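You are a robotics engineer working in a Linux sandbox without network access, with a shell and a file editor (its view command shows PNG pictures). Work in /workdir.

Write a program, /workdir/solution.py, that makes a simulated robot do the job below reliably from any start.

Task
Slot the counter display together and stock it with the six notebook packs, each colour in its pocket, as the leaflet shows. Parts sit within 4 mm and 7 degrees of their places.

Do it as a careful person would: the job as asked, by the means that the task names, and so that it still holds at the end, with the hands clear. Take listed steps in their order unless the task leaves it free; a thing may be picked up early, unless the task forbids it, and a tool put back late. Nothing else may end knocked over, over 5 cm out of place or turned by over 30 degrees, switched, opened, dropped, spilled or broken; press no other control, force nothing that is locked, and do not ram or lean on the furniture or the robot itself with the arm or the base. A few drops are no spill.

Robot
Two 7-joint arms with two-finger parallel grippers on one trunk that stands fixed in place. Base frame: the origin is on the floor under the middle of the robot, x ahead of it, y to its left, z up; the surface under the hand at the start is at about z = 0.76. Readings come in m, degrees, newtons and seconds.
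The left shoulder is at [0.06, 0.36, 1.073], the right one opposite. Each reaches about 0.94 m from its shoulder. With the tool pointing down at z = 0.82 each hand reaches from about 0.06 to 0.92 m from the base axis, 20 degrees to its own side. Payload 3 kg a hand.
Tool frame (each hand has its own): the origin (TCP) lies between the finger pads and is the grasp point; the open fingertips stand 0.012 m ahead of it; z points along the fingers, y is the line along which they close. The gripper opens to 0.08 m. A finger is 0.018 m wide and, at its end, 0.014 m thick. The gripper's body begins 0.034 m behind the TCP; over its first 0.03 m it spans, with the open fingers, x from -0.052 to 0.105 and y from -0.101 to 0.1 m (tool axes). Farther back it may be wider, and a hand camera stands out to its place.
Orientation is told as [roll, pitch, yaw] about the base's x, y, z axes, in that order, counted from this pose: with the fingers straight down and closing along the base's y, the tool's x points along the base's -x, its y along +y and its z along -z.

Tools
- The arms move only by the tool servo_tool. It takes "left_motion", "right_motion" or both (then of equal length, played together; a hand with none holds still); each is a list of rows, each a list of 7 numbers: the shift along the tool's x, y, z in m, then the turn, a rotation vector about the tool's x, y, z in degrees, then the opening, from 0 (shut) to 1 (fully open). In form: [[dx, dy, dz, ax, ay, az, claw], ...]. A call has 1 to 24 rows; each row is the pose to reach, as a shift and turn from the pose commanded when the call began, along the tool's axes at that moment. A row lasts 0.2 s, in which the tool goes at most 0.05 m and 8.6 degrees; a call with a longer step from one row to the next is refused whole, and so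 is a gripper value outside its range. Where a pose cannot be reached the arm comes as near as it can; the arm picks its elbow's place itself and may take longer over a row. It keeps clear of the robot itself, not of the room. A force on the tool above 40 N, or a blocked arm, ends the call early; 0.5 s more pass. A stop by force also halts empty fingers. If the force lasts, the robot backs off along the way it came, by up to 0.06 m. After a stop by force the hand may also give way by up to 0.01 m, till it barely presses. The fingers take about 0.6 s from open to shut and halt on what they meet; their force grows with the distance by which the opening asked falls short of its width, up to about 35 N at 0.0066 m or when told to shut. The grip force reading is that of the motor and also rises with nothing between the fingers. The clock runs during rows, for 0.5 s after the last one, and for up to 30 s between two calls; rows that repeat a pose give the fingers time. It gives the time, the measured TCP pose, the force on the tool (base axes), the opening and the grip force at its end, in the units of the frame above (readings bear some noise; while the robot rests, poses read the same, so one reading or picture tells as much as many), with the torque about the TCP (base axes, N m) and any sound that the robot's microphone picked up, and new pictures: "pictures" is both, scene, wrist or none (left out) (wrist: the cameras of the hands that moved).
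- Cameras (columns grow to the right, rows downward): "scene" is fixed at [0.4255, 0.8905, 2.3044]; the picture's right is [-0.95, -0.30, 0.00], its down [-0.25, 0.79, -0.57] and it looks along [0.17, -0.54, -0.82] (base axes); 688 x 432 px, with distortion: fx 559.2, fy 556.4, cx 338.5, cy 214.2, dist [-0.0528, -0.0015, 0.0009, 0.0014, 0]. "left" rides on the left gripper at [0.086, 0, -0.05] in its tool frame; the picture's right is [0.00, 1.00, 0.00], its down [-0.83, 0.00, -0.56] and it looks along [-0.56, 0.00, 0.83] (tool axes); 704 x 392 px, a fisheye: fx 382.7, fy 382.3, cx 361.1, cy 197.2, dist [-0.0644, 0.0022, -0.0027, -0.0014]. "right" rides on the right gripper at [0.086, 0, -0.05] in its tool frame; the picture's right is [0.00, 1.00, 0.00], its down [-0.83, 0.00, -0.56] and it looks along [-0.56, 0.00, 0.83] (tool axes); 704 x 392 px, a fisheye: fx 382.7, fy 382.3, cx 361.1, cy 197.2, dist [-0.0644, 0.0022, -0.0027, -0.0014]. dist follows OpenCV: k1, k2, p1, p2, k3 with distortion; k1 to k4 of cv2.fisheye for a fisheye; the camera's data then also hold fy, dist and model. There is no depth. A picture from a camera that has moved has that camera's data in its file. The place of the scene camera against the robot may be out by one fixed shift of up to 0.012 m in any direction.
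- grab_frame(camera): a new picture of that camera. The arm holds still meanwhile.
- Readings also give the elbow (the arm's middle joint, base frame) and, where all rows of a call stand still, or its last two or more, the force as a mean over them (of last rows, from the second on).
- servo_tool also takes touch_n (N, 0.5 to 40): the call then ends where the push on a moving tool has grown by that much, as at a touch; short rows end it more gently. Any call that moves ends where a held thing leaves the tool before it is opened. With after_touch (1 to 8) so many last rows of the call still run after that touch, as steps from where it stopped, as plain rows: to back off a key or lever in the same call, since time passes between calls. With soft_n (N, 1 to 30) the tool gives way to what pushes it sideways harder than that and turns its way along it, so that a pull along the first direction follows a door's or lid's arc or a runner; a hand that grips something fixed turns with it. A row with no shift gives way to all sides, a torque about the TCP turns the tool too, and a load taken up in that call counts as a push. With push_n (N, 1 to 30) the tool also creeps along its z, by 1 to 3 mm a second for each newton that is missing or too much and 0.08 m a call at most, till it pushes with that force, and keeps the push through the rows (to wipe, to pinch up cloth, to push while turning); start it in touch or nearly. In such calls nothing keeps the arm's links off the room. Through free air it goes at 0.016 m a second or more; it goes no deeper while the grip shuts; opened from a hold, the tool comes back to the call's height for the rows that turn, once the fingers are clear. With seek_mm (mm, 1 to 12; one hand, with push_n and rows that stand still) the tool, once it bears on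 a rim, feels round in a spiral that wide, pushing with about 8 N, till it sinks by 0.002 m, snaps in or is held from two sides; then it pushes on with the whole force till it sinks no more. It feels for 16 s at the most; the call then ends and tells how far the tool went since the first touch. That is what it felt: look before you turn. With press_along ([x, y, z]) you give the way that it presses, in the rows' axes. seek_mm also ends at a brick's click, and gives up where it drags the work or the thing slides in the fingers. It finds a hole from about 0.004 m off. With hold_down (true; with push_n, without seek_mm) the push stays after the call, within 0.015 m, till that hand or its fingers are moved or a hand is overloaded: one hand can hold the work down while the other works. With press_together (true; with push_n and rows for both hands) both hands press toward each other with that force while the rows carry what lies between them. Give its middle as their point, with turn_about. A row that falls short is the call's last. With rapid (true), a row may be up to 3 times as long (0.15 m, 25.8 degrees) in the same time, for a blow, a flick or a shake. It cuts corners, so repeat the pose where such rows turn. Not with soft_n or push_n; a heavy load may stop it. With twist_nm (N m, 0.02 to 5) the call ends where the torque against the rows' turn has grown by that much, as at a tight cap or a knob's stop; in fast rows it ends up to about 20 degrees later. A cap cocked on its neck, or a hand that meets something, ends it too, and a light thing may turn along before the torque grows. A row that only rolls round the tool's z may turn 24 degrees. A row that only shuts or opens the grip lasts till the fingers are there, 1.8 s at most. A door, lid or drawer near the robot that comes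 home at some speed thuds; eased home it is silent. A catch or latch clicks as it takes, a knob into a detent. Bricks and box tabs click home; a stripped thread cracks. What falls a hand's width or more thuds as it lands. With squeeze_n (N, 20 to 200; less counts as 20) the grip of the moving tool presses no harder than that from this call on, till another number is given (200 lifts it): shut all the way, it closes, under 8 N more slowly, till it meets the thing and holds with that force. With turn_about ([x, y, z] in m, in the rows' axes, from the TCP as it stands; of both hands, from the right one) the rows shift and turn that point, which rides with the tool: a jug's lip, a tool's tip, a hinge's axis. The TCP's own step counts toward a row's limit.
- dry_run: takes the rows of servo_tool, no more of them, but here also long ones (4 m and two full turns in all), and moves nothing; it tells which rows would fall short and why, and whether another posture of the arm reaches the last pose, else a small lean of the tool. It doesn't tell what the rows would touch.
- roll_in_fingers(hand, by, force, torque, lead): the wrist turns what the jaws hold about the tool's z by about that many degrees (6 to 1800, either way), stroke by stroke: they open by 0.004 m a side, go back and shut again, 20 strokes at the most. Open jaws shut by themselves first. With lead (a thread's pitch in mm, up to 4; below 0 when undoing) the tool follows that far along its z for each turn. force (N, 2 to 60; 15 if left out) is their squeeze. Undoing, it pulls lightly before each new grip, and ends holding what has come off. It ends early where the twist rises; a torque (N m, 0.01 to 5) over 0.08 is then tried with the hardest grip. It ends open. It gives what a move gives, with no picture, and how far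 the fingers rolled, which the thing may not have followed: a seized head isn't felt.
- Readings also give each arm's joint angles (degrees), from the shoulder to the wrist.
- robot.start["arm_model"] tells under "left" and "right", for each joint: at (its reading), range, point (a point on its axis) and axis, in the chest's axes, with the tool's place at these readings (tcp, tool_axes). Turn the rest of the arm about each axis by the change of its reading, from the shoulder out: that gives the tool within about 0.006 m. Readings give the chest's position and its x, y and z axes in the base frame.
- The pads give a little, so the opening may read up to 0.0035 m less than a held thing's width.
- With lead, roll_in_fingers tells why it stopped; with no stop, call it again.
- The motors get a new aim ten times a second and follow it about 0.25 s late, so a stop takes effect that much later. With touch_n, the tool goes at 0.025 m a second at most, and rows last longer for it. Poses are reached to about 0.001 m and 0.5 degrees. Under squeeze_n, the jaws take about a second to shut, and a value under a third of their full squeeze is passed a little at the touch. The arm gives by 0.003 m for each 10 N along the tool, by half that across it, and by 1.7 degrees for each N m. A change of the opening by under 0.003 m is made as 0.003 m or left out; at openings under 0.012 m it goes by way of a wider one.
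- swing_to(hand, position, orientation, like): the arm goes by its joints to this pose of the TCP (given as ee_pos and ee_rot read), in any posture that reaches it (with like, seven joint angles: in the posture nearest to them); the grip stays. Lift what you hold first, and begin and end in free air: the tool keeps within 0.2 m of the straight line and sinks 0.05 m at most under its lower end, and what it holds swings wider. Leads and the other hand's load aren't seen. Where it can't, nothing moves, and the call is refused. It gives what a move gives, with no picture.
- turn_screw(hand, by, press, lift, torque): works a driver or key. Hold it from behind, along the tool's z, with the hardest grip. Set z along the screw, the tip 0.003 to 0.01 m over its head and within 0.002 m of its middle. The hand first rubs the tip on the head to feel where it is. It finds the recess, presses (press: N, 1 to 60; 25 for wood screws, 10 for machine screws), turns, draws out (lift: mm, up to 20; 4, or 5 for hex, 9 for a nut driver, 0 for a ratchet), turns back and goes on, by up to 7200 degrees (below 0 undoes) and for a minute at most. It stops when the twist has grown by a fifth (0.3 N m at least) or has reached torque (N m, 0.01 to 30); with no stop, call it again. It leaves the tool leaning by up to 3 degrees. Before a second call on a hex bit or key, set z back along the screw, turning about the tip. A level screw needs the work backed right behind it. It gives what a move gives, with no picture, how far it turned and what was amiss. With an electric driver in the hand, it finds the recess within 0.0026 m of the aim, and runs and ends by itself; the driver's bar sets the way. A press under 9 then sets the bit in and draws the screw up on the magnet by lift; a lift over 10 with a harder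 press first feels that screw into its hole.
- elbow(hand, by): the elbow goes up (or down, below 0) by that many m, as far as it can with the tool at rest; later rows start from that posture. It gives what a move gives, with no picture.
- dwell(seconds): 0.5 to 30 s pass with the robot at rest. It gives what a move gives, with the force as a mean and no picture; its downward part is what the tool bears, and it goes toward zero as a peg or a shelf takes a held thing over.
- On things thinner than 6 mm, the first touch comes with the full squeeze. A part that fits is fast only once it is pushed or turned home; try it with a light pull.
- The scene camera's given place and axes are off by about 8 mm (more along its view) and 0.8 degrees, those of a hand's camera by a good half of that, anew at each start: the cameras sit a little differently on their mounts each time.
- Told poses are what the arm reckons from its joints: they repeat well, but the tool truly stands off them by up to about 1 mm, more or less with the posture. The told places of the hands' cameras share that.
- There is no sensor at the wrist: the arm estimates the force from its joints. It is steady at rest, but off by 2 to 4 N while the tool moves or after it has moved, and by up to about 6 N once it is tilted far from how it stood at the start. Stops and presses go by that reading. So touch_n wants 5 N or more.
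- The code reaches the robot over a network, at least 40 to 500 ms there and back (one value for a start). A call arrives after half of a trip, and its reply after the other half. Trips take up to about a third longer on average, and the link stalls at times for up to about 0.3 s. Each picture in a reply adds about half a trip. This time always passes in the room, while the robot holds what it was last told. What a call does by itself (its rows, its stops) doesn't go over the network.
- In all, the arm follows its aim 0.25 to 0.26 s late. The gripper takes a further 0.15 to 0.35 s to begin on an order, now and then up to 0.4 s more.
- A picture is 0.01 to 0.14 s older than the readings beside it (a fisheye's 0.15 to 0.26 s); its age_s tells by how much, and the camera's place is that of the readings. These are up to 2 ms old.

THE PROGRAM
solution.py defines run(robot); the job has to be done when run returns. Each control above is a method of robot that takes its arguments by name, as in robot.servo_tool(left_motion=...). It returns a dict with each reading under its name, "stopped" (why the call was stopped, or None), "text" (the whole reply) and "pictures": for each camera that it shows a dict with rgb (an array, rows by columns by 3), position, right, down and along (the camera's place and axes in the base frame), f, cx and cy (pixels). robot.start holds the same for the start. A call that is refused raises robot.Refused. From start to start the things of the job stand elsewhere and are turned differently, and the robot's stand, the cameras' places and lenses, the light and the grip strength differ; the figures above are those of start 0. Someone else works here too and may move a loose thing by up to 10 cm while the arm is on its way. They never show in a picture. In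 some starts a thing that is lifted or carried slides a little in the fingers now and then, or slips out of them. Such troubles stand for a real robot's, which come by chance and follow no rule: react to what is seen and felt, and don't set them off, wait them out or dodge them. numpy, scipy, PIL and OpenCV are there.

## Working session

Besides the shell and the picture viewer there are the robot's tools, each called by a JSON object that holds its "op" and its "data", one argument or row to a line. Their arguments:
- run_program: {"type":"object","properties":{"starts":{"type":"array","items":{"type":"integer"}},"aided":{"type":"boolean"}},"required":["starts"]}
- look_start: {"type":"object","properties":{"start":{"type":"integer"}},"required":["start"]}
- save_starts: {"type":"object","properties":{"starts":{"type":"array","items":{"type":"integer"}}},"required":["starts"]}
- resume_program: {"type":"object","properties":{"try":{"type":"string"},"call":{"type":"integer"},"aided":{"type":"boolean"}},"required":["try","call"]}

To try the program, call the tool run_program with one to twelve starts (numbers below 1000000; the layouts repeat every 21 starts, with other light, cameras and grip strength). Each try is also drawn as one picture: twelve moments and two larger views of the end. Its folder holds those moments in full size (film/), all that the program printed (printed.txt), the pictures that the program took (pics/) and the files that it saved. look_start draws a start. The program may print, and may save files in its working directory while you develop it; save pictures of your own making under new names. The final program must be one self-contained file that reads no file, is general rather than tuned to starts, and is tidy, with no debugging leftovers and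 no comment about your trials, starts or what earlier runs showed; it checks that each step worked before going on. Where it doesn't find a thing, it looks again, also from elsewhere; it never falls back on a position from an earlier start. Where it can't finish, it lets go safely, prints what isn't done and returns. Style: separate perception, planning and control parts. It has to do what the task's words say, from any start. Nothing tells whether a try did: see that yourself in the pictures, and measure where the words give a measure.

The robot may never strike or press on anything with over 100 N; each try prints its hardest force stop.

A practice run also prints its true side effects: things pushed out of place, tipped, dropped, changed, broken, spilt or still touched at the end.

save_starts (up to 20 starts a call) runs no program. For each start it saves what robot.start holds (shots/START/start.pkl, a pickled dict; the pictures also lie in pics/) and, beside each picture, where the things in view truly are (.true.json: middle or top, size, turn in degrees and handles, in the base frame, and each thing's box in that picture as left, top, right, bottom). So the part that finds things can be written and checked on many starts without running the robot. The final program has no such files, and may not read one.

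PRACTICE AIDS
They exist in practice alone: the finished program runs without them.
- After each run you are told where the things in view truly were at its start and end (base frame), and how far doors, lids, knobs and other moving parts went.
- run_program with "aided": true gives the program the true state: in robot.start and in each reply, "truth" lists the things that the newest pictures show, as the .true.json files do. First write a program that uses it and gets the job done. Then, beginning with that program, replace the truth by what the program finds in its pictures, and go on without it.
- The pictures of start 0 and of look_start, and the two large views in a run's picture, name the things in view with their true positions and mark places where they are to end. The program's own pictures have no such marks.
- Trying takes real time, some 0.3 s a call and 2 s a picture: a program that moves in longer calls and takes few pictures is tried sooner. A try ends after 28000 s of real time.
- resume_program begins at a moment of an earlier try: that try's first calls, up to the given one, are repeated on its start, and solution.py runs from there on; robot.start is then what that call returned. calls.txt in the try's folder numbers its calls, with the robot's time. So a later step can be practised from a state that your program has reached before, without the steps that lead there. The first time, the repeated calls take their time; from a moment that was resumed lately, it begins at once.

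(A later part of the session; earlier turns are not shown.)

```bash
cd /workdir && wc -l src/*.py && cat src/a_model.py
```

```text
   391 src/a_model.py
   447 src/b_perception.py
   254 src/bb_search.py
   542 src/c_planning.py
   121 src/d_control.py
   650 src/e_job.py
  2405 total
"""Builds the counter display and stocks it, step by step as its leaflet shows.

Parts of this file:
  MODEL       shapes of the kit, of its racks and of the hands; the leaflet's places
  PERCEPTION  finds those shapes in the hand cameras' pictures
  PLANNING    reach, clearance, routes, grasps and the building site
  CONTROL     moves the arms and the fingers
  JOB         the leaflet's steps, each one checked before the next
"""
import copy
import functools
import itertools
from contextlib import suppress

import cv2
import numpy as np
from scipy.optimize import linear_sum_assignment
from scipy.spatial.transform import Rotation

# ======================================================================================
# MODEL
# A thing's frame: origin in the middle of its foot, x to the right, y to the back, z up.
# Lengths are in m and angles in degrees.
# ======================================================================================

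TABLE_Z = 0.76
HANDS = ("left", "right")
EX, EY, EZ = np.eye(3)


def pose(position=(0, 0, 0), yaw=0.0, pitch=0.0, roll=0.0):
    matrix = np.eye(4)
    matrix[:3, :3] = Rotation.from_euler("xyz", [roll, pitch, yaw], degrees=True).as_matrix()
    matrix[:3, 3] = position
    return matrix


def step_pose(step):
    """The pose(s) of a shift and a rotation vector, given as six numbers."""
    step = np.asarray(step, float)
    matrix = np.zeros(step.shape[:-1] + (4, 4))
    matrix[..., :3, :3] = Rotation.from_rotvec(step[..., 3:], degrees=True).as_matrix()
    matrix[..., :3, 3] = step[..., :3]
    matrix[..., 3, 3] = 1
    return matrix


def pose_step(matrix):
    return np.r_[matrix[:3, 3], Rotation.from_matrix(matrix[:3, :3]).as_rotvec(degrees=True)]


def inverse(matrix):
    result = np.eye(4)
    result[:3, :3] = matrix[:3, :3].T
    result[:3, 3] = -matrix[:3, :3].T @ matrix[:3, 3]
    return result


def rigid(matrix):
    """The pose, rid of the rounding errors that products of poses gather."""
    result, turn = matrix.copy(), matrix[:3, :3]
    result[:3, :3] = 1.5 * turn - 0.5 * turn @ turn.T @ turn
    return result


def apply(matrix, points):
    return np.asarray(points) @ matrix[:3, :3].T + matrix[:3, 3]


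def raised(matrix, height):
    return pose((0, 0, height)) @ matrix


def blend(start, end, share):
    return start @ step_pose(pose_step(inverse(start) @ end) * share)


def gap_between(first, second):
    """Distance and angle between two poses."""
    step = pose_step(inverse(first) @ second)
    return np.linalg.norm(step[:3]), np.linalg.norm(step[3:])


def yaw_of(matrix):
    return np.degrees(np.arctan2(matrix[1, 0], matrix[0, 0]))


def wrap(angle, period=360.0):
    return (angle + period / 2) % period - period / 2


def unit(vector):
    vector = np.asarray(vector, float)
    return vector / np.maximum(np.linalg.norm(vector, axis=-1, keepdims=True), 1e-12)


class Shape:
    """Boxes that fill a thing, and points along its edges with the two faces that meet there."""

    SPACING = 0.004

    def __init__(self):
        self.lows, self.highs = np.zeros((0, 3)), np.zeros((0, 3))
        self.edges = np.zeros((0, 6, 3))  # point, direction, then normal and breadth of each face
        self.lines = []                   # the two ends of each edge

    @property
    def size(self):
        return self.highs.max(0) - self.lows.min(0)

    @property
    def middle(self):
        return (self.highs.max(0) + self.lows.min(0)) / 2

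    @property
    def corners(self):
        return np.array([corner for ends in zip(self.lows, self.highs) for corner in itertools.product(*zip(*ends))])

    def fill(self, low, high):
        self.lows, self.highs = np.vstack([self.lows, low]), np.vstack([self.highs, high])
        return self

    def edge(self, start, end, *faces):
        start, end = np.asarray(start, float), np.asarray(end, float)
        count = max(1, round(np.linalg.norm(end - start) / self.SPACING))
        rows = np.tile([start, unit(end - start), *faces], (count, 1, 1))
        rows[:, 0] += np.outer((np.arange(count) + 0.5) / count, end - start)
        self.edges = np.concatenate([self.edges, rows])
        self.lines.append((start, end))

    def box(self, low, high, along=(0, 1, 2), foot=True):
        """A box with its edges along the given axes."""
        ends, size, axes = np.array([low, high], float), np.subtract(high, low), np.eye(3)
        for axis in along:
            a, b = [i for i in range(3) if i != axis]
            for i, j in itertools.product((0, 1), repeat=2):
                if b == 2 and j == 0 and not foot:
                    continue
                start = ends[0].copy()
                start[a], start[b] = ends[i, a], ends[j, b]
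                out_a, out_b = axes[a] * (2 * i - 1), axes[b] * (2 * j - 1)
                self.edge(start, start + axes[axis] * size[axis],
                          out_a, -out_b * size[b], out_b, -out_a * size[a])
        return self.fill(low, high)

    def block(self, x, y, top, bottom=0.0, at=(0, 0), **options):
        return self.box([at[0] - x / 2, at[1] - y / 2, bottom],
                        [at[0] + x / 2, at[1] + y / 2, top], **options)

    def recess(self, at, x, y, top, depth):
        """The rim of a slot or hole in a top face."""
        for out, half, run in ((EX, x / 2, EY * y / 2), (EY, y / 2, EX * x / 2)):
            for side in (-1, 1):
                middle = np.array([*at, top]) + side * half * out
                self.edge(middle - run, middle + run, EZ, side * out * 0.015, -side * out, -EZ * depth)

    def plate(self, outline, thickness):
        """A flat part in the x-z plane; the outline runs anticlockwise."""
        corners = np.array([[x, 0, z] for x, z in outline])
        sides = np.roll(corners, -1, 0) - corners
        outs, half = unit(np.cross(EY, sides)), EY * thickness / 2
        for i, (corner, side, out) in enumerate(zip(corners, sides, outs)):
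            if np.linalg.norm(side) > 0.003:
                for face in (-1, 1):
                    self.edge(corner + face * half, corner + side + face * half,
                              face * EY, -out * 0.02, out, -face * 2 * half)
            if unit(sides[i - 1]) @ out > 0.3:
                self.edge(corner - half, corner + half, out, side, outs[i - 1], -sides[i - 1])
        return self


PLATE = 0.004                                   # thickness of panels and boards
PLINTH_TOP, SLOT_DEPTH = 0.026, 0.018
SLOT_X, SLOT_Y = (-0.11, 0.0, 0.11), -0.0105
HOLE_X, HOLE_Y = (-0.055, 0.055), 0.0745
NOTCH_AT = (-0.0567, -0.0189, 0.0189, 0.0567)   # along a panel, from its low end
NOTCH_ENTRY = 0.0265                            # how high a board is when it enters the notches
BOARD_HEIGHT = {"price board": 0.045, "low board": 0.075, "high board": 0.105, "tall board": 0.135}
POST_SIDE, POST_LENGTH, POST_SLOT = 0.014, 0.2535, 0.025
PACK_THICKNESS = 0.029
RACK_FLOOR = 0.006


def plinth_shape():
    shape = Shape().block(0.27, 0.193, PLINTH_TOP)
    for x in SLOT_X:
        shape.recess((x, SLOT_Y), 0.0046, 0.1412, PLINTH_TOP, SLOT_DEPTH)
    for x in HOLE_X:
        shape.recess((x, HOLE_Y), 0.0148, 0.0148, PLINTH_TOP, SLOT_DEPTH)
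    return shape


def panel_shape():
    shape, flat, notch, bevel, t = Shape(), 0.0133, 0.0024, 0.0018, PLATE / 2
    outline = [(-0.07, bevel), (-0.07 + bevel, 0), (0.07 - bevel, 0), (0.07, bevel)]
    for at, height in reversed(list(zip(NOTCH_AT, BOARD_HEIGHT.values()))):
        top = height + SLOT_DEPTH
        outline += [(at + flat, top), (at + notch + bevel, top), (at + notch, top - bevel),
                    (at + notch, top - 0.028), (at - notch, top - 0.028), (at - notch, top - bevel),
                    (at - notch - bevel, top), (at - flat, top)]
        shape.fill([at - flat, -t, 0], [at - notch, t, top])
        shape.fill([at - notch, -t, 0], [at + notch, t, top - 0.028])
        shape.fill([at + notch, -t, 0], [at + flat, t, top])
        if at < NOTCH_AT[-1]:
            shape.fill([at + flat, -t, 0], [at + flat + 0.0056, t, top + 0.007])
            shape.fill([at + flat + 0.0056, -t, 0], [at + flat + 0.0112, t, top + 0.022])
    return shape.plate(outline, PLATE)


def board_shape(height, slots=SLOT_X):
    shape, slot, bevel, t, deep = Shape(), 0.0024, 0.0018, PLATE / 2, height - 0.0275
    outline, left = [(-0.125, height), (-0.125, 0)], -0.125
    for x in slots:
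        outline += [(x - slot - bevel, 0), (x - slot, bevel), (x - slot, deep),
                    (x + slot, deep), (x + slot, bevel), (x + slot + bevel, 0)]
        shape.fill([left, -t, 0], [x - slot, t, height])
        shape.fill([x - slot, -t, deep], [x + slot, t, height])
        left = x + slot
    shape.fill([left, -t, 0], [0.125, t, height])
    return shape.plate(outline + [(0.125, 0), (0.125, height)], PLATE)


def post_shape():
    """Its slot runs along its y."""
    half, slot, bevel, top, floor = POST_SIDE / 2, 0.0024, 0.0012, POST_LENGTH, POST_LENGTH - POST_SLOT
    side = [(half, 0), (half, top), (slot + bevel, top), (slot, top - bevel), (slot, floor)]
    shape = Shape().plate(side + [(-x, z) for x, z in reversed(side)], POST_SIDE)
    shape.fill([-half, -half, 0], [half, half, floor])
    return shape.fill([-half, -half, floor], [-slot, half, top]).fill([slot, -half, floor], [half, half, top])


def pack_shape():
    tray = Shape().block(0.1, 0.03, 0.034)
    return tray.block(0.09, PACK_THICKNESS, 0.147, 0.034, foot=False)


def board_rack_shape():
    shape = Shape().block(0.2, 0.297, RACK_FLOOR, along=(1,))
    for row, side in itertools.product(range(8), (-1, 1)):
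        shape.block(0.2, 0.006, 0.022, RACK_FLOOR, (0, -0.14 + 0.04 * row + side * 0.0055), foot=False)
    return shape


def pack_rack_shape():
    shape = Shape().block(0.252, 0.166, RACK_FLOOR, along=(1,))
    for y, side in itertools.product((-0.06, 0, 0.06), (-1, 1)):
        shape.block(0.252, 0.006, 0.026, RACK_FLOOR, (0, y + side * 0.02), foot=False)
    return shape


SHAPES = {
    "plinth": plinth_shape(),
    "panel": panel_shape(),
    **{name: board_shape(height) for name, height in BOARD_HEIGHT.items()},
    "header": board_shape(0.075, ()),
    "low riser": Shape().block(0.101, 0.03, 0.03),
    "tall riser": Shape().block(0.101, 0.03, 0.06),
    "pack": pack_shape(),
    "post": post_shape(),
    "board rack": board_rack_shape(),
    "pack rack": pack_rack_shape(),
    "post stand": Shape().block(0.15, 0.06, 0.005, foot=False).block(0.15, 0.04, 0.0335, 0.005, foot=False),
}

# Colours as (red - green, blue - green) over the sum, after balancing on the table.
COLOURS = {
    "white": (0.0, -0.01), "wood": (0.11, -0.11), "yellow": (0.12, -0.38), "navy": (-0.10, 0.30),
    "red": (0.52, 0.0), "pink": (0.28, 0.12), "purple": (0.32, 0.23), "blue": (-0.28, 0.29),
    "green": (-0.42, -0.33), "orange": (0.30, -0.29),
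}
PRINTED = {"header": 0.0, "price board": -0.125}    # from where on their fronts bear red words
KIND_COLOUR = {"panel": "navy", "header": "yellow", "pack": "white", **dict.fromkeys(BOARD_HEIGHT, "white")}

# The leaflet's pockets, by rows from the front, each as (left, right).
POCKETS = (("blue", "orange"), ("red", "green"), ("pink", "purple"))
POCKET_FLOOR = (0.0, 0.03, 0.06)
POCKETED = ("low riser", "tall riser", "pack")

# What the racks hold, and where.
BOARD_RACK = [(kind, pose((-0.009 * (kind == "panel"), -0.14 + 0.04 * row, RACK_FLOOR)))
              for row, kind in enumerate(("price board", "header", "low board", "high board",
                                          "panel", "panel", "panel", "tall board"))]
PACK_RACK = [("pack", pose((x, y, RACK_FLOOR))) for y in (-0.06, 0, 0.06) for x in (-0.065, 0.065)]
POST_STAND = [("post", pose((x, 0, RACK_FLOOR), yaw=90)) for x in (-0.04, 0.04)]


def panel_place(x):
    return pose((x, SLOT_Y, PLINTH_TOP - SLOT_DEPTH), yaw=90)


def board_place(kind):
    return pose((0, SLOT_Y + NOTCH_AT[list(BOARD_HEIGHT).index(kind)], PLINTH_TOP))


def pocket_place(row, side, height=0.0):
    y = SLOT_Y + (NOTCH_AT[row] + NOTCH_AT[row + 1]) / 2
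    return pose(((-0.055, 0.055)[side], y, PLINTH_TOP + height))


def post_place(x):
    return pose((x, HOLE_Y, PLINTH_TOP - SLOT_DEPTH), yaw=90)


HEADER_PLACE = pose((0, HOLE_Y, PLINTH_TOP - SLOT_DEPTH + POST_LENGTH - POST_SLOT))


class Body:
    """A thing in the room, where it is believed to be."""

    def __init__(self, kind, place, shape=None):
        self.kind, self.pose = kind, place
        self.shape = shape or SHAPES[kind]
        self.colour = KIND_COLOUR.get(kind, "wood")
        self.name = kind
        self.snags = []                 # grips that did not work

    @property
    def middle(self):
        return apply(self.pose, self.shape.middle)


TABLE = Body("table", pose((0, 0, TABLE_Z)), Shape().fill([0.3, -1.5, -0.1], [1.5, 1.5, 0]))


def half_turns(shape):
    """The turns that bring a shape's bounding box onto itself."""
    middle = pose(shape.middle)
    rolls = range(0, 360, 90 if abs(shape.size[1] - shape.size[2]) < 1e-6 else 180)
    return [middle @ pose(yaw=yaw, roll=roll) @ inverse(middle) for roll in rolls for yaw in (0, 180)]


def same_outline(shape):
    """The turns that bring a shape onto itself."""
    corners = shape.corners
    return [turn for turn in half_turns(shape)
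            if np.abs(apply(turn, corners)[:, None] - corners).max(2).min(1).max() < 0.0005]


def laid_flat(body):
    """The body's pose with a face flat on the table, if it is close to that."""
    up = body.pose[:3, np.argmax(np.abs(body.pose[2, :3]))]
    up = up * np.sign(up[2])
    middle = pose(body.middle)
    place = middle @ step_pose([0, 0, 0, *np.degrees(np.cross(up, EZ))]) @ inverse(middle) @ body.pose
    height = apply(place, body.shape.corners)[:, 2].min() - TABLE_Z
    return raised(place, -height) if up[2] > np.cos(np.radians(4)) and abs(height) < 0.003 else None


def loaded(kind, contents=()):
    """A thing that stands on the table, followed by the things that it holds."""
    return [Body(kind, np.eye(4)), *(Body(part, place) for part, place in contents)]


def move_bodies(bodies, motion):
    for body in bodies:
        body.pose = rigid(motion @ body.pose)


def place_bodies(bodies, place):
    """Puts the first body at the place, and takes the others along."""
    move_bodies(bodies, place @ inverse(bodies[0].pose))


FULL_OPENING, FINGER_TIP = 0.08, 0.012


def finger_shape(opening):
    shape = Shape()
    for side in (-1, 1):
        for x, inner, outer, z0, z1 in ((0.009, 0, 0.017, 0.003, FINGER_TIP),
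                                        (0.0095, 0, 0.021, -0.009, 0.003),
                                        (0.0105, 0.002, 0.0265, -0.034, -0.009)):
            y0, y1 = sorted((side * (opening / 2 + inner), side * (opening / 2 + outer)))
            shape.fill([-x, y0, z0], [x, y1, z1])
    return shape


PALM = (Shape()
        .fill([-0.021, -0.102, -0.05], [0.021, 0.102, -0.034])
        .fill([-0.032, -0.104, -0.105], [0.032, 0.104, -0.05])
        .fill([-0.053, -0.04, -0.075], [-0.028, 0.04, -0.034])
        .fill([0.03, -0.015, -0.1], [0.07, 0.015, -0.055])
        .fill([0.065, -0.025, -0.075], [0.106, 0.025, -0.034])
        .fill([-0.05, -0.05, -0.28], [0.05, 0.05, -0.105]))


FOREARM_END = Shape().fill([-0.055, -0.06, -0.2], [0.055, 0.06, 0.1])


def hand_bodies(tool, opening):
    return [Body("fingers", tool, finger_shape(opening)), Body("palm", tool, PALM)]
```

```bash
cd /workdir && cat src/b_perception.py
```

```text
# ======================================================================================
# PERCEPTION
# ======================================================================================

WORK_AREA = ((0.33, 1.08), (-0.68, 0.68))

# How a thing on the table is first spotted: a colour, the heights at which it shows, its blur,
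# where on the thing it is, the thing's possible turns, and how far off the spot may be.
ANY_TURN, HALF_TURN, FACING = range(0, 360, 30), range(0, 180, 30), range(-150, -29, 30)
CLUES = {
    "plinth": ("wood", [0.026], 0.045, (0, 0), ANY_TURN, 0.045),
    "board rack": ("navy", [0.09, 0.12], 0.025, (0, 0.06), FACING, 0.06),
    "pack rack": ("cover", [0.1, 0.13], 0.05, (0, 0), FACING, 0.07),
    "post stand": ("wood", [0.15, 0.18, 0.21, 0.24], 0.004, (0.04, 0), ANY_TURN, 0.025),
    "low riser": ("wood", [0.025], 0.012, (0, 0), HALF_TURN, 0.03),
    "tall riser": ("wood", [0.045], 0.012, (0, 0), HALF_TURN, 0.03),
}


def spread_out(image, blur):
    size = 2 * int(blur) + 1
    return cv2.GaussianBlur(cv2.dilate(image, np.ones((size, size))), (0, 0), blur * 0.7)


def direction_bins(normals):
    """Which of a view's edge maps goes with each direction across an edge."""
    return np.rint(np.arctan2(normals[..., 1], normals[..., 0]) * (View.BINS / np.pi)).astype(np.int32) % View.BINS


class View:
    """One picture of a hand's fisheye camera, with that camera's place."""

    BINS = 8

    def __init__(self, picture, hand, mount, tools, openings):
        self.hand, self.rgb = hand, np.asarray(picture["rgb"])
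        axes = np.array([picture["right"], picture["down"], picture["along"]], float).T
        self.told = np.eye(4)
        self.told[:3, :3] = Rotation.from_matrix(axes).as_matrix()
        self.told[:3, 3] = picture["position"]
        self.pose = self.told @ mount
        self.focus = np.array([picture["f"], picture.get("fy", picture["f"])], np.float32)
        self.centre = np.array([picture["cx"], picture["cy"]], np.float32)
        self.dist = [float(k) for k in picture["dist"][:4]]
        self.limit = np.array(self.rgb.shape[1::-1]) - 1
        self.hands = [body for h in HANDS for body in hand_bodies(tools[h], openings[h])
                      if h != hand or body.kind == "fingers"]
        self.image = np.sqrt(cv2.GaussianBlur(self.rgb.astype(np.float32), (0, 0), 0.7) + 12) * 20
        self.maps = {}

    def project(self, points):
        return self.project_local(apply(inverse(self.pose), points))

    def project_local(self, local):
        radius = np.hypot(local[..., 0], local[..., 1]) + 1e-9
        angle = np.minimum(np.arctan2(radius, local[..., 2]), 1.4)
        a, (k1, k2, k3, k4) = angle * angle, self.dist
        scale = angle * (1 + a * (k1 + a * (k2 + a * (k3 + a * k4)))) / radius
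        return local[..., :2] * scale[..., None] * self.focus + self.centre

    def shows(self, pixels, border=5):
        inside = np.all((pixels >= border) & (pixels <= self.limit - border), axis=-1)
        return inside & (np.linalg.norm(pixels - self.centre, axis=-1) < 0.97 * self.focus[0])

    def read(self, image, pixels, *layer):
        """The image's values at the nearest pixels. Maps of bytes stand for values from 0 to 1."""
        at = np.clip(pixels + 0.5, 0, self.limit).astype(np.int32)
        values = image[(*layer, at[..., 1], at[..., 0])]
        return values * np.float32(1 / 255) if image.dtype == np.uint8 else values

    def chroma(self):
        if "chroma" not in self.maps:
            smooth = cv2.GaussianBlur(self.rgb.astype(np.float32), (0, 0), 1.0) + 2
            sample = smooth[::6, ::6].reshape(-1, 3)
            tint = np.abs(sample / sample.mean(1, keepdims=True) - 1).max(1)
            grey = sample[(tint < 0.13) & (sample[:, 1] > 70)]
            white = np.median(grey, 0) if len(grey) > 100 else np.array([175.0, 180.0, 172.0])
            red, green, blue = cv2.split(smooth / white.astype(np.float32))
            total = red + green + blue
            self.maps["chroma"] = ((red - green) / total, (blue - green) / total, total / 3)
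        return self.maps["chroma"]

    def colour_map(self, colour, blur=0.0):
        """How much each pixel has that colour, from 0 to 1."""
        if (colour, blur) not in self.maps:
            if blur:
                result = cv2.GaussianBlur(self.colour_map(colour), (0, 0), blur)
            else:
                a, b, light = self.chroma()
                if colour == "cover":
                    result = np.max([self.colour_map(c) for row in POCKETS for c in row], axis=0)
                else:
                    a0, b0 = COLOURS[colour]
                    width = 0.045 + 0.2 * np.hypot(a0, b0)
                    result = 1 / (1 + (((a - a0) ** 2 + (b - b0) ** 2) / np.float32(width ** 2)) ** 3)
                    floor = {"white": 0.3, "wood": 0.12}.get(colour, 0.04)
                    result = (255 * result * np.clip(light / floor - 0.5, 0, 1)).astype(np.uint8)
                result[[0, -1]], result[:, [0, -1]] = 0, 0
            self.maps[colour, blur] = result
        return self.maps[colour, blur]

    def edge_maps(self, blur=0.0):
        """For each direction across an edge, how much of such an edge each pixel shows."""
        if ("edges", blur) not in self.maps:
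            if blur:
                result = [spread_out(layer, blur) for layer in self.edge_maps()]
            else:
                gx, gy = (cv2.Sobel(self.image, cv2.CV_32F, *d, scale=0.125) for d in ((1, 0), (0, 1)))
                xx, xy, yy = (cv2.GaussianBlur((p * q).sum(2), (0, 0), 0.7)
                              for p, q in ((gx, gx), (gx, gy), (gy, gy)))
                result = []
                for angle in np.arange(self.BINS) * 2 * np.pi / self.BINS:
                    across = (xx - yy) * np.float32(np.cos(angle)) + xy * np.float32(2 * np.sin(angle))
                    across = np.sqrt(np.maximum(across - 0.4 * (xx + yy), 0))
                    result.append((255 * across / (across + 5)).astype(np.uint8))
            result = np.array(result)
            result[:, [0, -1]], result[:, :, [0, -1]] = 0, 0
            self.maps["edges", blur] = result
        return self.maps["edges", blur]


def free_share(eye, points, body, margin):
    """How much of the way from the eye to each point is free of the body, grown by the margin."""
    to_local = inverse(body.pose)
    start = apply(to_local, eye)
    ray = apply(to_local, points) - start
    ray = 1 / np.where(np.abs(ray) < 1e-9, 1e-9, ray)

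    def entry(lows, highs, rays):
        one, two = (lows - margin - start) * rays[:, None], (highs + margin - start) * rays[:, None]
        enter, leave = np.minimum(one, two).max(2), np.maximum(one, two).min(2)
        return np.where((enter < leave) & (enter < 1) & (leave > 0), enter, 1).min(1)

    lows, highs = body.shape.lows, body.shape.highs
    shares = entry(lows.min(0)[None], highs.max(0)[None], ray)
    crossing = shares < 1
    if len(lows) > 1 and crossing.any():
        shares[crossing] = entry(lows, highs, ray[crossing])
    return shares


def hidden(eye, points, body, margin):
    return free_share(eye, points, body, margin) < 1


def in_sight(view, points, others, own=None):
    keep = view.shows(view.project(points))
    for body in [*view.hands, *others]:
        if keep.any():
            margin = -0.0003 if body is own else 0.002 if body in view.hands else 0.0007
            keep[keep] = ~hidden(view.pose[:3, 3], points[keep], body, margin)
    return keep


class Outline:
    """The points on a body's edges that a view should show."""

    def __init__(self, view, body, scene, most=400):
        self.view, self.body = view, body
        edges = body.shape.edges
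        eye = apply(inverse(body.pose), view.pose[:3, 3])
        facing = np.einsum("nkj,nj->nk", edges[:, (2, 4)], eye - edges[:, 0]) > 0
        edges, facing = edges[facing.any(1)], facing[facing.any(1)]
        keep = in_sight(view, apply(body.pose, edges[:, 0]), {*scene, body}, body)
        edges, facing = edges[keep], facing[keep]
        pixels, along, *across = (view.project(apply(body.pose, edges[:, 0] + offset)) for offset in
                                  (0, edges[:, 1] * 1e-3, edges[:, 3] * 0.1, edges[:, 5] * 0.1))
        normals = unit(along - pixels)[:, ::-1] * (1, -1)
        breadth = np.stack([((p - pixels) * normals).sum(1) * 10 for p in across], 1)
        rim = ~facing.all(1)
        inward = np.where(facing[:, 0], breadth[:, 0], breadth[:, 1])
        normals[inward > 0] *= -1
        keep = (rim | (np.abs(breadth).min(1) > 3.5)) & (np.linalg.norm(along - pixels, axis=1) > 0.25)
        keep = np.flatnonzero(keep)
        if len(keep) > most:
            keep = keep[np.linspace(0, len(keep) - 1, most).astype(int)]
        self.local, self.directions = edges[keep, 0], edges[keep, 1]
        self.normals, self.rim = normals[keep], rim[keep]

    def __len__(self):
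        return len(self.local)

    @property
    def points(self):
        return apply(self.body.pose, self.local)

    def match(self, reach):
        """Looks across the edge for it: the pixels found, and how clear each is."""
        view, normals = self.view, self.normals
        pixels = view.project(self.points)
        offsets = np.arange(-reach - 1, reach + 1.01, 0.5)
        line = pixels[:, None] + offsets[:, None] * normals[:, None]
        profile = 0
        for side in (-1.5, 0, 1.5):
            at = (line + side * normals[:, None, ::-1] * (1, -1)).astype(np.float32)
            profile = profile + cv2.remap(view.image, at[..., 0], at[..., 1], cv2.INTER_CUBIC,
                                          borderMode=cv2.BORDER_REPLICATE) / 3
        slope = np.linalg.norm(profile[:, 2:] - profile[:, :-2], axis=2)
        before, at, after = slope[:, :-2], slope[:, 1:-1], slope[:, 2:]
        offsets, line = offsets[2:-2], line[:, 2:-2]
        merit = np.where((at >= before) & (at > after), at / (at + 10), 0)
        merit = merit * np.exp(-(offsets / reach) ** 2)
        if self.body.colour != "white":
            colour, out = view.colour_map(self.body.colour), 2 * normals[:, None]
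            contrast = view.read(colour, line - out) - view.read(colour, line + out)
            merit = merit * np.where(self.rim[:, None], 1 + 0.8 * contrast, 1)
        pick = np.arange(len(self)), merit.argmax(1)
        bend = np.minimum(before[pick] - 2 * at[pick] + after[pick], -1e-6)
        offset = offsets[pick[1]] + np.clip(0.25 * (before[pick] - after[pick]) / bend, -0.5, 0.5)
        clear = np.where(merit[pick] > 0, np.clip((at[pick] - 2.5) / 7, 0, 1), 0)
        return pixels + offset[:, None] * normals, clear

    def edginess(self, pixels, blur=0.0):
        """How much of an edge that runs the expected way the picture shows at those pixels."""
        return self.view.read(self.view.edge_maps(blur), pixels, direction_bins(self.normals))

    def borne_out(self):
        found, _ = self.match(2.5)
        miss = np.linalg.norm(found - self.view.project(self.points), axis=1)
        return (miss < 1.3) & (self.edginess(found) > 0.25)


def outlines(views, bodies, scene, most=400):
    found = (Outline(view, body, scene, most) for view in views for body in bodies)
    return [outline for outline in found if len(outline)]


def support(views, bodies, scene):
    """The share of the expected edge points that the pictures bear out."""
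    good = total = 0
    for outline in outlines(views, bodies, scene):
        good, total = good + outline.borne_out().sum(), total + len(outline)
    return good / (total + 5)


def search(views, bodies, scene, frame, spans, budget=4000, finest=1.5):
    """Moves the bodies as one, within +-spans along and about the frame's axes, to where
    edges and colours fit best. Returns the score of that fit."""
    lines = outlines(views, bodies, scene, max(30, 240 // len(bodies)))
    if sum(map(len, lines)) < 10:
        return 0.0
    spans, to_frame = np.asarray(spans, float), inverse(frame)
    axes = np.flatnonzero(spans)

    def pixels_of(line, steps):
        to_camera = (inverse(line.view.pose) @ frame @ step_pose(steps) @ to_frame).astype(np.float32)
        local = line.points.astype(np.float32) @ to_camera[:, :3, :3].transpose(0, 2, 1)
        return line.view.project_local(local + to_camera[:, None, :3, 3])

    def score(steps, grain):
        total, blur = np.zeros(len(steps)), grain / 2 if grain > 2 else 0.0
        for line in lines:
            view, pixels = line.view, pixels_of(line, steps)
            total += line.edginess(pixels, blur).sum(1)
            if line.body.colour != "white" or line.body.kind == "pack":
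                name = "cover" if line.body.kind == "pack" else line.body.colour
                colour, out = view.colour_map(name, blur), max(2, 0.7 * grain) * line.normals[line.rim]
                inside = view.read(colour, pixels[:, line.rim] - out)
                outside = view.read(colour, pixels[:, line.rim] + out)
                total += (inside - 0.7 * outside).sum(1) * (0.3 if name == "cover" else 0.8)
        return total / (sum(map(len, lines)) + 15)

    probe = np.vstack([np.zeros(6), np.diag(spans * 0.01)[axes]])
    moved = np.concatenate([((p[1:] - p[0]) * line.normals).sum(2) for line in lines
                            for p in [pixels_of(line, probe)]], axis=1)
    range_px = np.percentile(np.abs(moved), 85, axis=1) * 100
    grain = finest
    while np.prod(2 * np.ceil(range_px / grain) + 1) > budget:
        grain *= 2
    counts = np.maximum(np.ceil(range_px / grain), 1).astype(int)
    stride = spans[axes] / counts

    def grid(ranges):
        steps = np.zeros((int(np.prod([len(r) for r in ranges])), 6))
        steps[:, axes] = np.array(list(itertools.product(*ranges))) * stride
        return steps

    steps = grid([range(-n, n + 1) for n in counts])
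    while True:
        scores = score(steps, grain)
        best = np.argsort(-scores)[:24]
        if grain <= finest:
            break
        grain, stride = grain / 2, stride / 2
        steps = (steps[best, None] + grid([(-1, 0, 1)] * len(axes))).reshape(-1, 6)
        steps = np.unique(steps.round(7), axis=0)
    move_bodies(bodies, frame @ step_pose(steps[best[0]]) @ to_frame)
    return float(scores[best[0]])


class Freedom:
    """Six unknowns of a fit: bodies move together in a frame, or views each in their own.
    The spread says how far along and about each axis they are expected to move."""

    def __init__(self, members, spread, frame=None):
        self.members, self.frame, self.moved = list(members), frame, np.zeros(6)
        self.spread = np.maximum(np.asarray(spread, float), [1e-6] * 3 + [1e-4] * 3)

    def slopes(self, line, points, gradient):
        """How the points' distances across their edges change with the six unknowns."""
        if line.body in self.members:
            frame, sign = self.frame, 1
        elif line.view in self.members:
            frame, sign = line.view.pose, -1
        else:
            return np.zeros((len(points), 6))
        turning = np.cross(points - frame[:3, 3], gradient) * np.pi / 180
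        return sign * np.hstack([gradient @ frame[:3, :3], turning @ frame[:3, :3]])

    def move(self, step):
        self.moved += step
        if self.frame is None:
            for view in self.members:
                view.pose = view.pose @ step_pose(step)
        else:
            move_bodies(self.members, self.frame @ step_pose(step) @ inverse(self.frame))
            self.frame = rigid(self.frame @ step_pose(step))


def refine(views, bodies, scene, freedoms, reaches=(4, 2.5, 2)):
    """Robust least squares on the distances between expected and seen edges.
    Returns the spread that is left in each freedom's unknowns."""
    spread = np.concatenate([freedom.spread for freedom in freedoms])
    normal = np.eye(len(spread))
    for reach in reaches:
        lines = outlines(views, bodies, scene)
        matches = [line.match(reach) for line in lines]
        for _ in range(3):
            normal = np.eye(len(spread))
            pull = -np.concatenate([freedom.moved for freedom in freedoms]) / spread
            for line, (found, clear) in zip(lines, matches):
                points = line.points
                pixels = line.view.project(points + np.vstack([np.zeros(3), np.eye(3) * 1e-5])[:, None])
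                gradient = ((pixels[1:] - pixels[0]) * line.normals).sum(2).T * 1e5
                miss = ((found - pixels[0]) * line.normals).sum(1)
                slopes = np.hstack([f.slopes(line, points, gradient) for f in freedoms]) * spread
                weight = clear / (1 + (miss / (0.3 * reach)) ** 2)
                normal += slopes.T @ (slopes * weight[:, None])
                pull += slopes.T @ (weight * miss)
            step = np.linalg.solve(normal, pull) * spread
            for freedom, part in zip(freedoms, step.reshape(-1, 6)):
                freedom.move(part)
    return (np.sqrt(np.diag(np.linalg.inv(normal))) * spread).reshape(-1, 6)


def fit_near(views, part, beside, scene, frame, spans, freedoms):
    """Refines a part, with the bodies beside it, from where it should be and from the best place
    within the spans. The second has to fit clearly better. Returns the support of the chosen fit."""
    movable = [part, *beside, *views]
    start, fits = [thing.pose for thing in movable], []
    for searching in (False, True):
        for thing, place in zip(movable, start):
            thing.pose = place
        if searching:
            search(views, [part], scene, frame, spans, budget=2500)
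        refine(views, [part, *beside], scene, freedoms())
        fits.append((support(views, [part], scene) + 0.06 * (not searching), [thing.pose for thing in movable]))
    fit, places = max(fits, key=lambda result: result[0])
    for thing, place in zip(movable, places):
        thing.pose = place
    return fit


def on_table(bodies, shift=0.02, turn=10.0):
    """The freedom of bodies that stand on the table with the first of them."""
    return Freedom(bodies, [shift, shift, 0, 0, 0, turn], pose(bodies[0].middle))


def unsteady(views, shift=0.0005, turn=0.1):
    """The freedoms of cameras that truly stand a little off their told places."""
    return [Freedom([view], [shift] * 3 + [turn] * 3) for view in views]


def colour_peaks(views, colour, heights, blur, scene, most):
    """Places on the table over which the views show that colour at those heights."""
    cell = 0.005
    x, y = np.meshgrid(np.arange(*WORK_AREA[0], cell), np.arange(*WORK_AREA[1], cell), indexing="ij")
    total, count = np.zeros(x.size), np.zeros(x.size)
    for view, height in itertools.product(views, heights):
        points = np.stack([x.ravel(), y.ravel(), np.full(x.size, TABLE_Z + height)], -1)
        seen = in_sight(view, points, [])
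        shown = seen * view.read(view.colour_map(colour), view.project(points))
        lit = np.flatnonzero(shown > 0.1)
        beyond = view.pose[:3, 3] + 1.5 * unit(points[lit] - view.pose[:3, 3])
        for body in scene:
            explained = lit[hidden(view.pose[:3, 3], beyond, body, 0.004)]
            seen[explained], shown[explained] = False, 0
        total, count = total + shown, count + seen
    level = total / np.maximum(count, 0.5 + len(heights) / 2)
    level = cv2.GaussianBlur(level.reshape(x.shape), (0, 0), blur / cell)
    peaks = []
    while len(peaks) < most and level.max() > 0.12:
        at = np.unravel_index(level.argmax(), level.shape)
        peaks.append(np.array([x[at], y[at], TABLE_Z]))
        level[np.hypot(x - x[at], y - y[at]) < 0.02 + 2 * blur] = 0
    return peaks


def hunt(views, bodies, scene, starts, shift, turn):
    """Tries the first body, with the others on it, near each start pose and leaves it at the best."""
    def search_from(start, spans, **options):
        place_bodies(bodies, start)
        return search(views, bodies, [*scene, *bodies], start, spans, **options), bodies[0].pose

    found = [search_from(start, [shift, shift, 0, 0, 0, turn], budget=600, finest=5.0) for start in starts]
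    found.sort(key=lambda result: -result[0])
    found = [search_from(start, [0.01, 0.01, 0, 0, 0, 5], budget=600) for _, start in found[:5]]
    if not found:
        return 0.0
    score, best = max(found, key=lambda result: result[0])
    place_bodies(bodies, best)
    refine(views, bodies, [*scene, *bodies], [on_table(bodies), *unsteady(views, 0.001, 0.2)])
    return score


def find(views, bodies, scene):
    """Looks for a thing that stands on the table, with what it holds, by its colour and then by
    its edges. Tells how well it fits."""
    colour, heights, blur, offset, yaws, shift = CLUES[bodies[0].kind]
    peaks = colour_peaks(views, colour, heights, blur, scene, 3)
    starts = [pose(peak, yaw) @ pose(-np.array([*offset, 0])) for peak in peaks for yaw in yaws]
    return hunt(views, bodies, scene, starts, shift, 15)


def find_loose(views, kinds, scene):
    """The best fitting loose thing of one of these kinds that is not yet part of the scene."""
    found = [(find(views, [body], scene), body) for body in (Body(kind, np.eye(4)) for kind in sorted(kinds))]
    found = [(score, body) for score, body in found if support(views, [body], scene) > 0.55]
    return max(found, key=lambda result: result[0])[1] if found else None


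def pack_colours(views, packs, scene):
    """The colour of each pack's front cover; each colour is given once."""
    names = [name for row in POCKETS for name in row]
    cover = np.array([[x, -0.0152, z] for x in np.linspace(-0.03, 0.035, 9) for z in np.linspace(0.05, 0.138, 12)])
    misfit = np.ones((len(packs), len(names)))
    for row, pack in enumerate(packs):
        points, tints = apply(pack.pose, cover), []
        for view in views:
            pixels = view.project(points[in_sight(view, points, scene, pack)])
            tints.extend(np.transpose([view.read(channel, pixels) for channel in view.chroma()[:2]]))
        if tints:
            misfit[row] = np.linalg.norm(np.median(tints, 0) - [COLOURS[name] for name in names], axis=1)
    _, columns = linear_sum_assignment(misfit ** 2)
    return [names[column] for column in columns]
```

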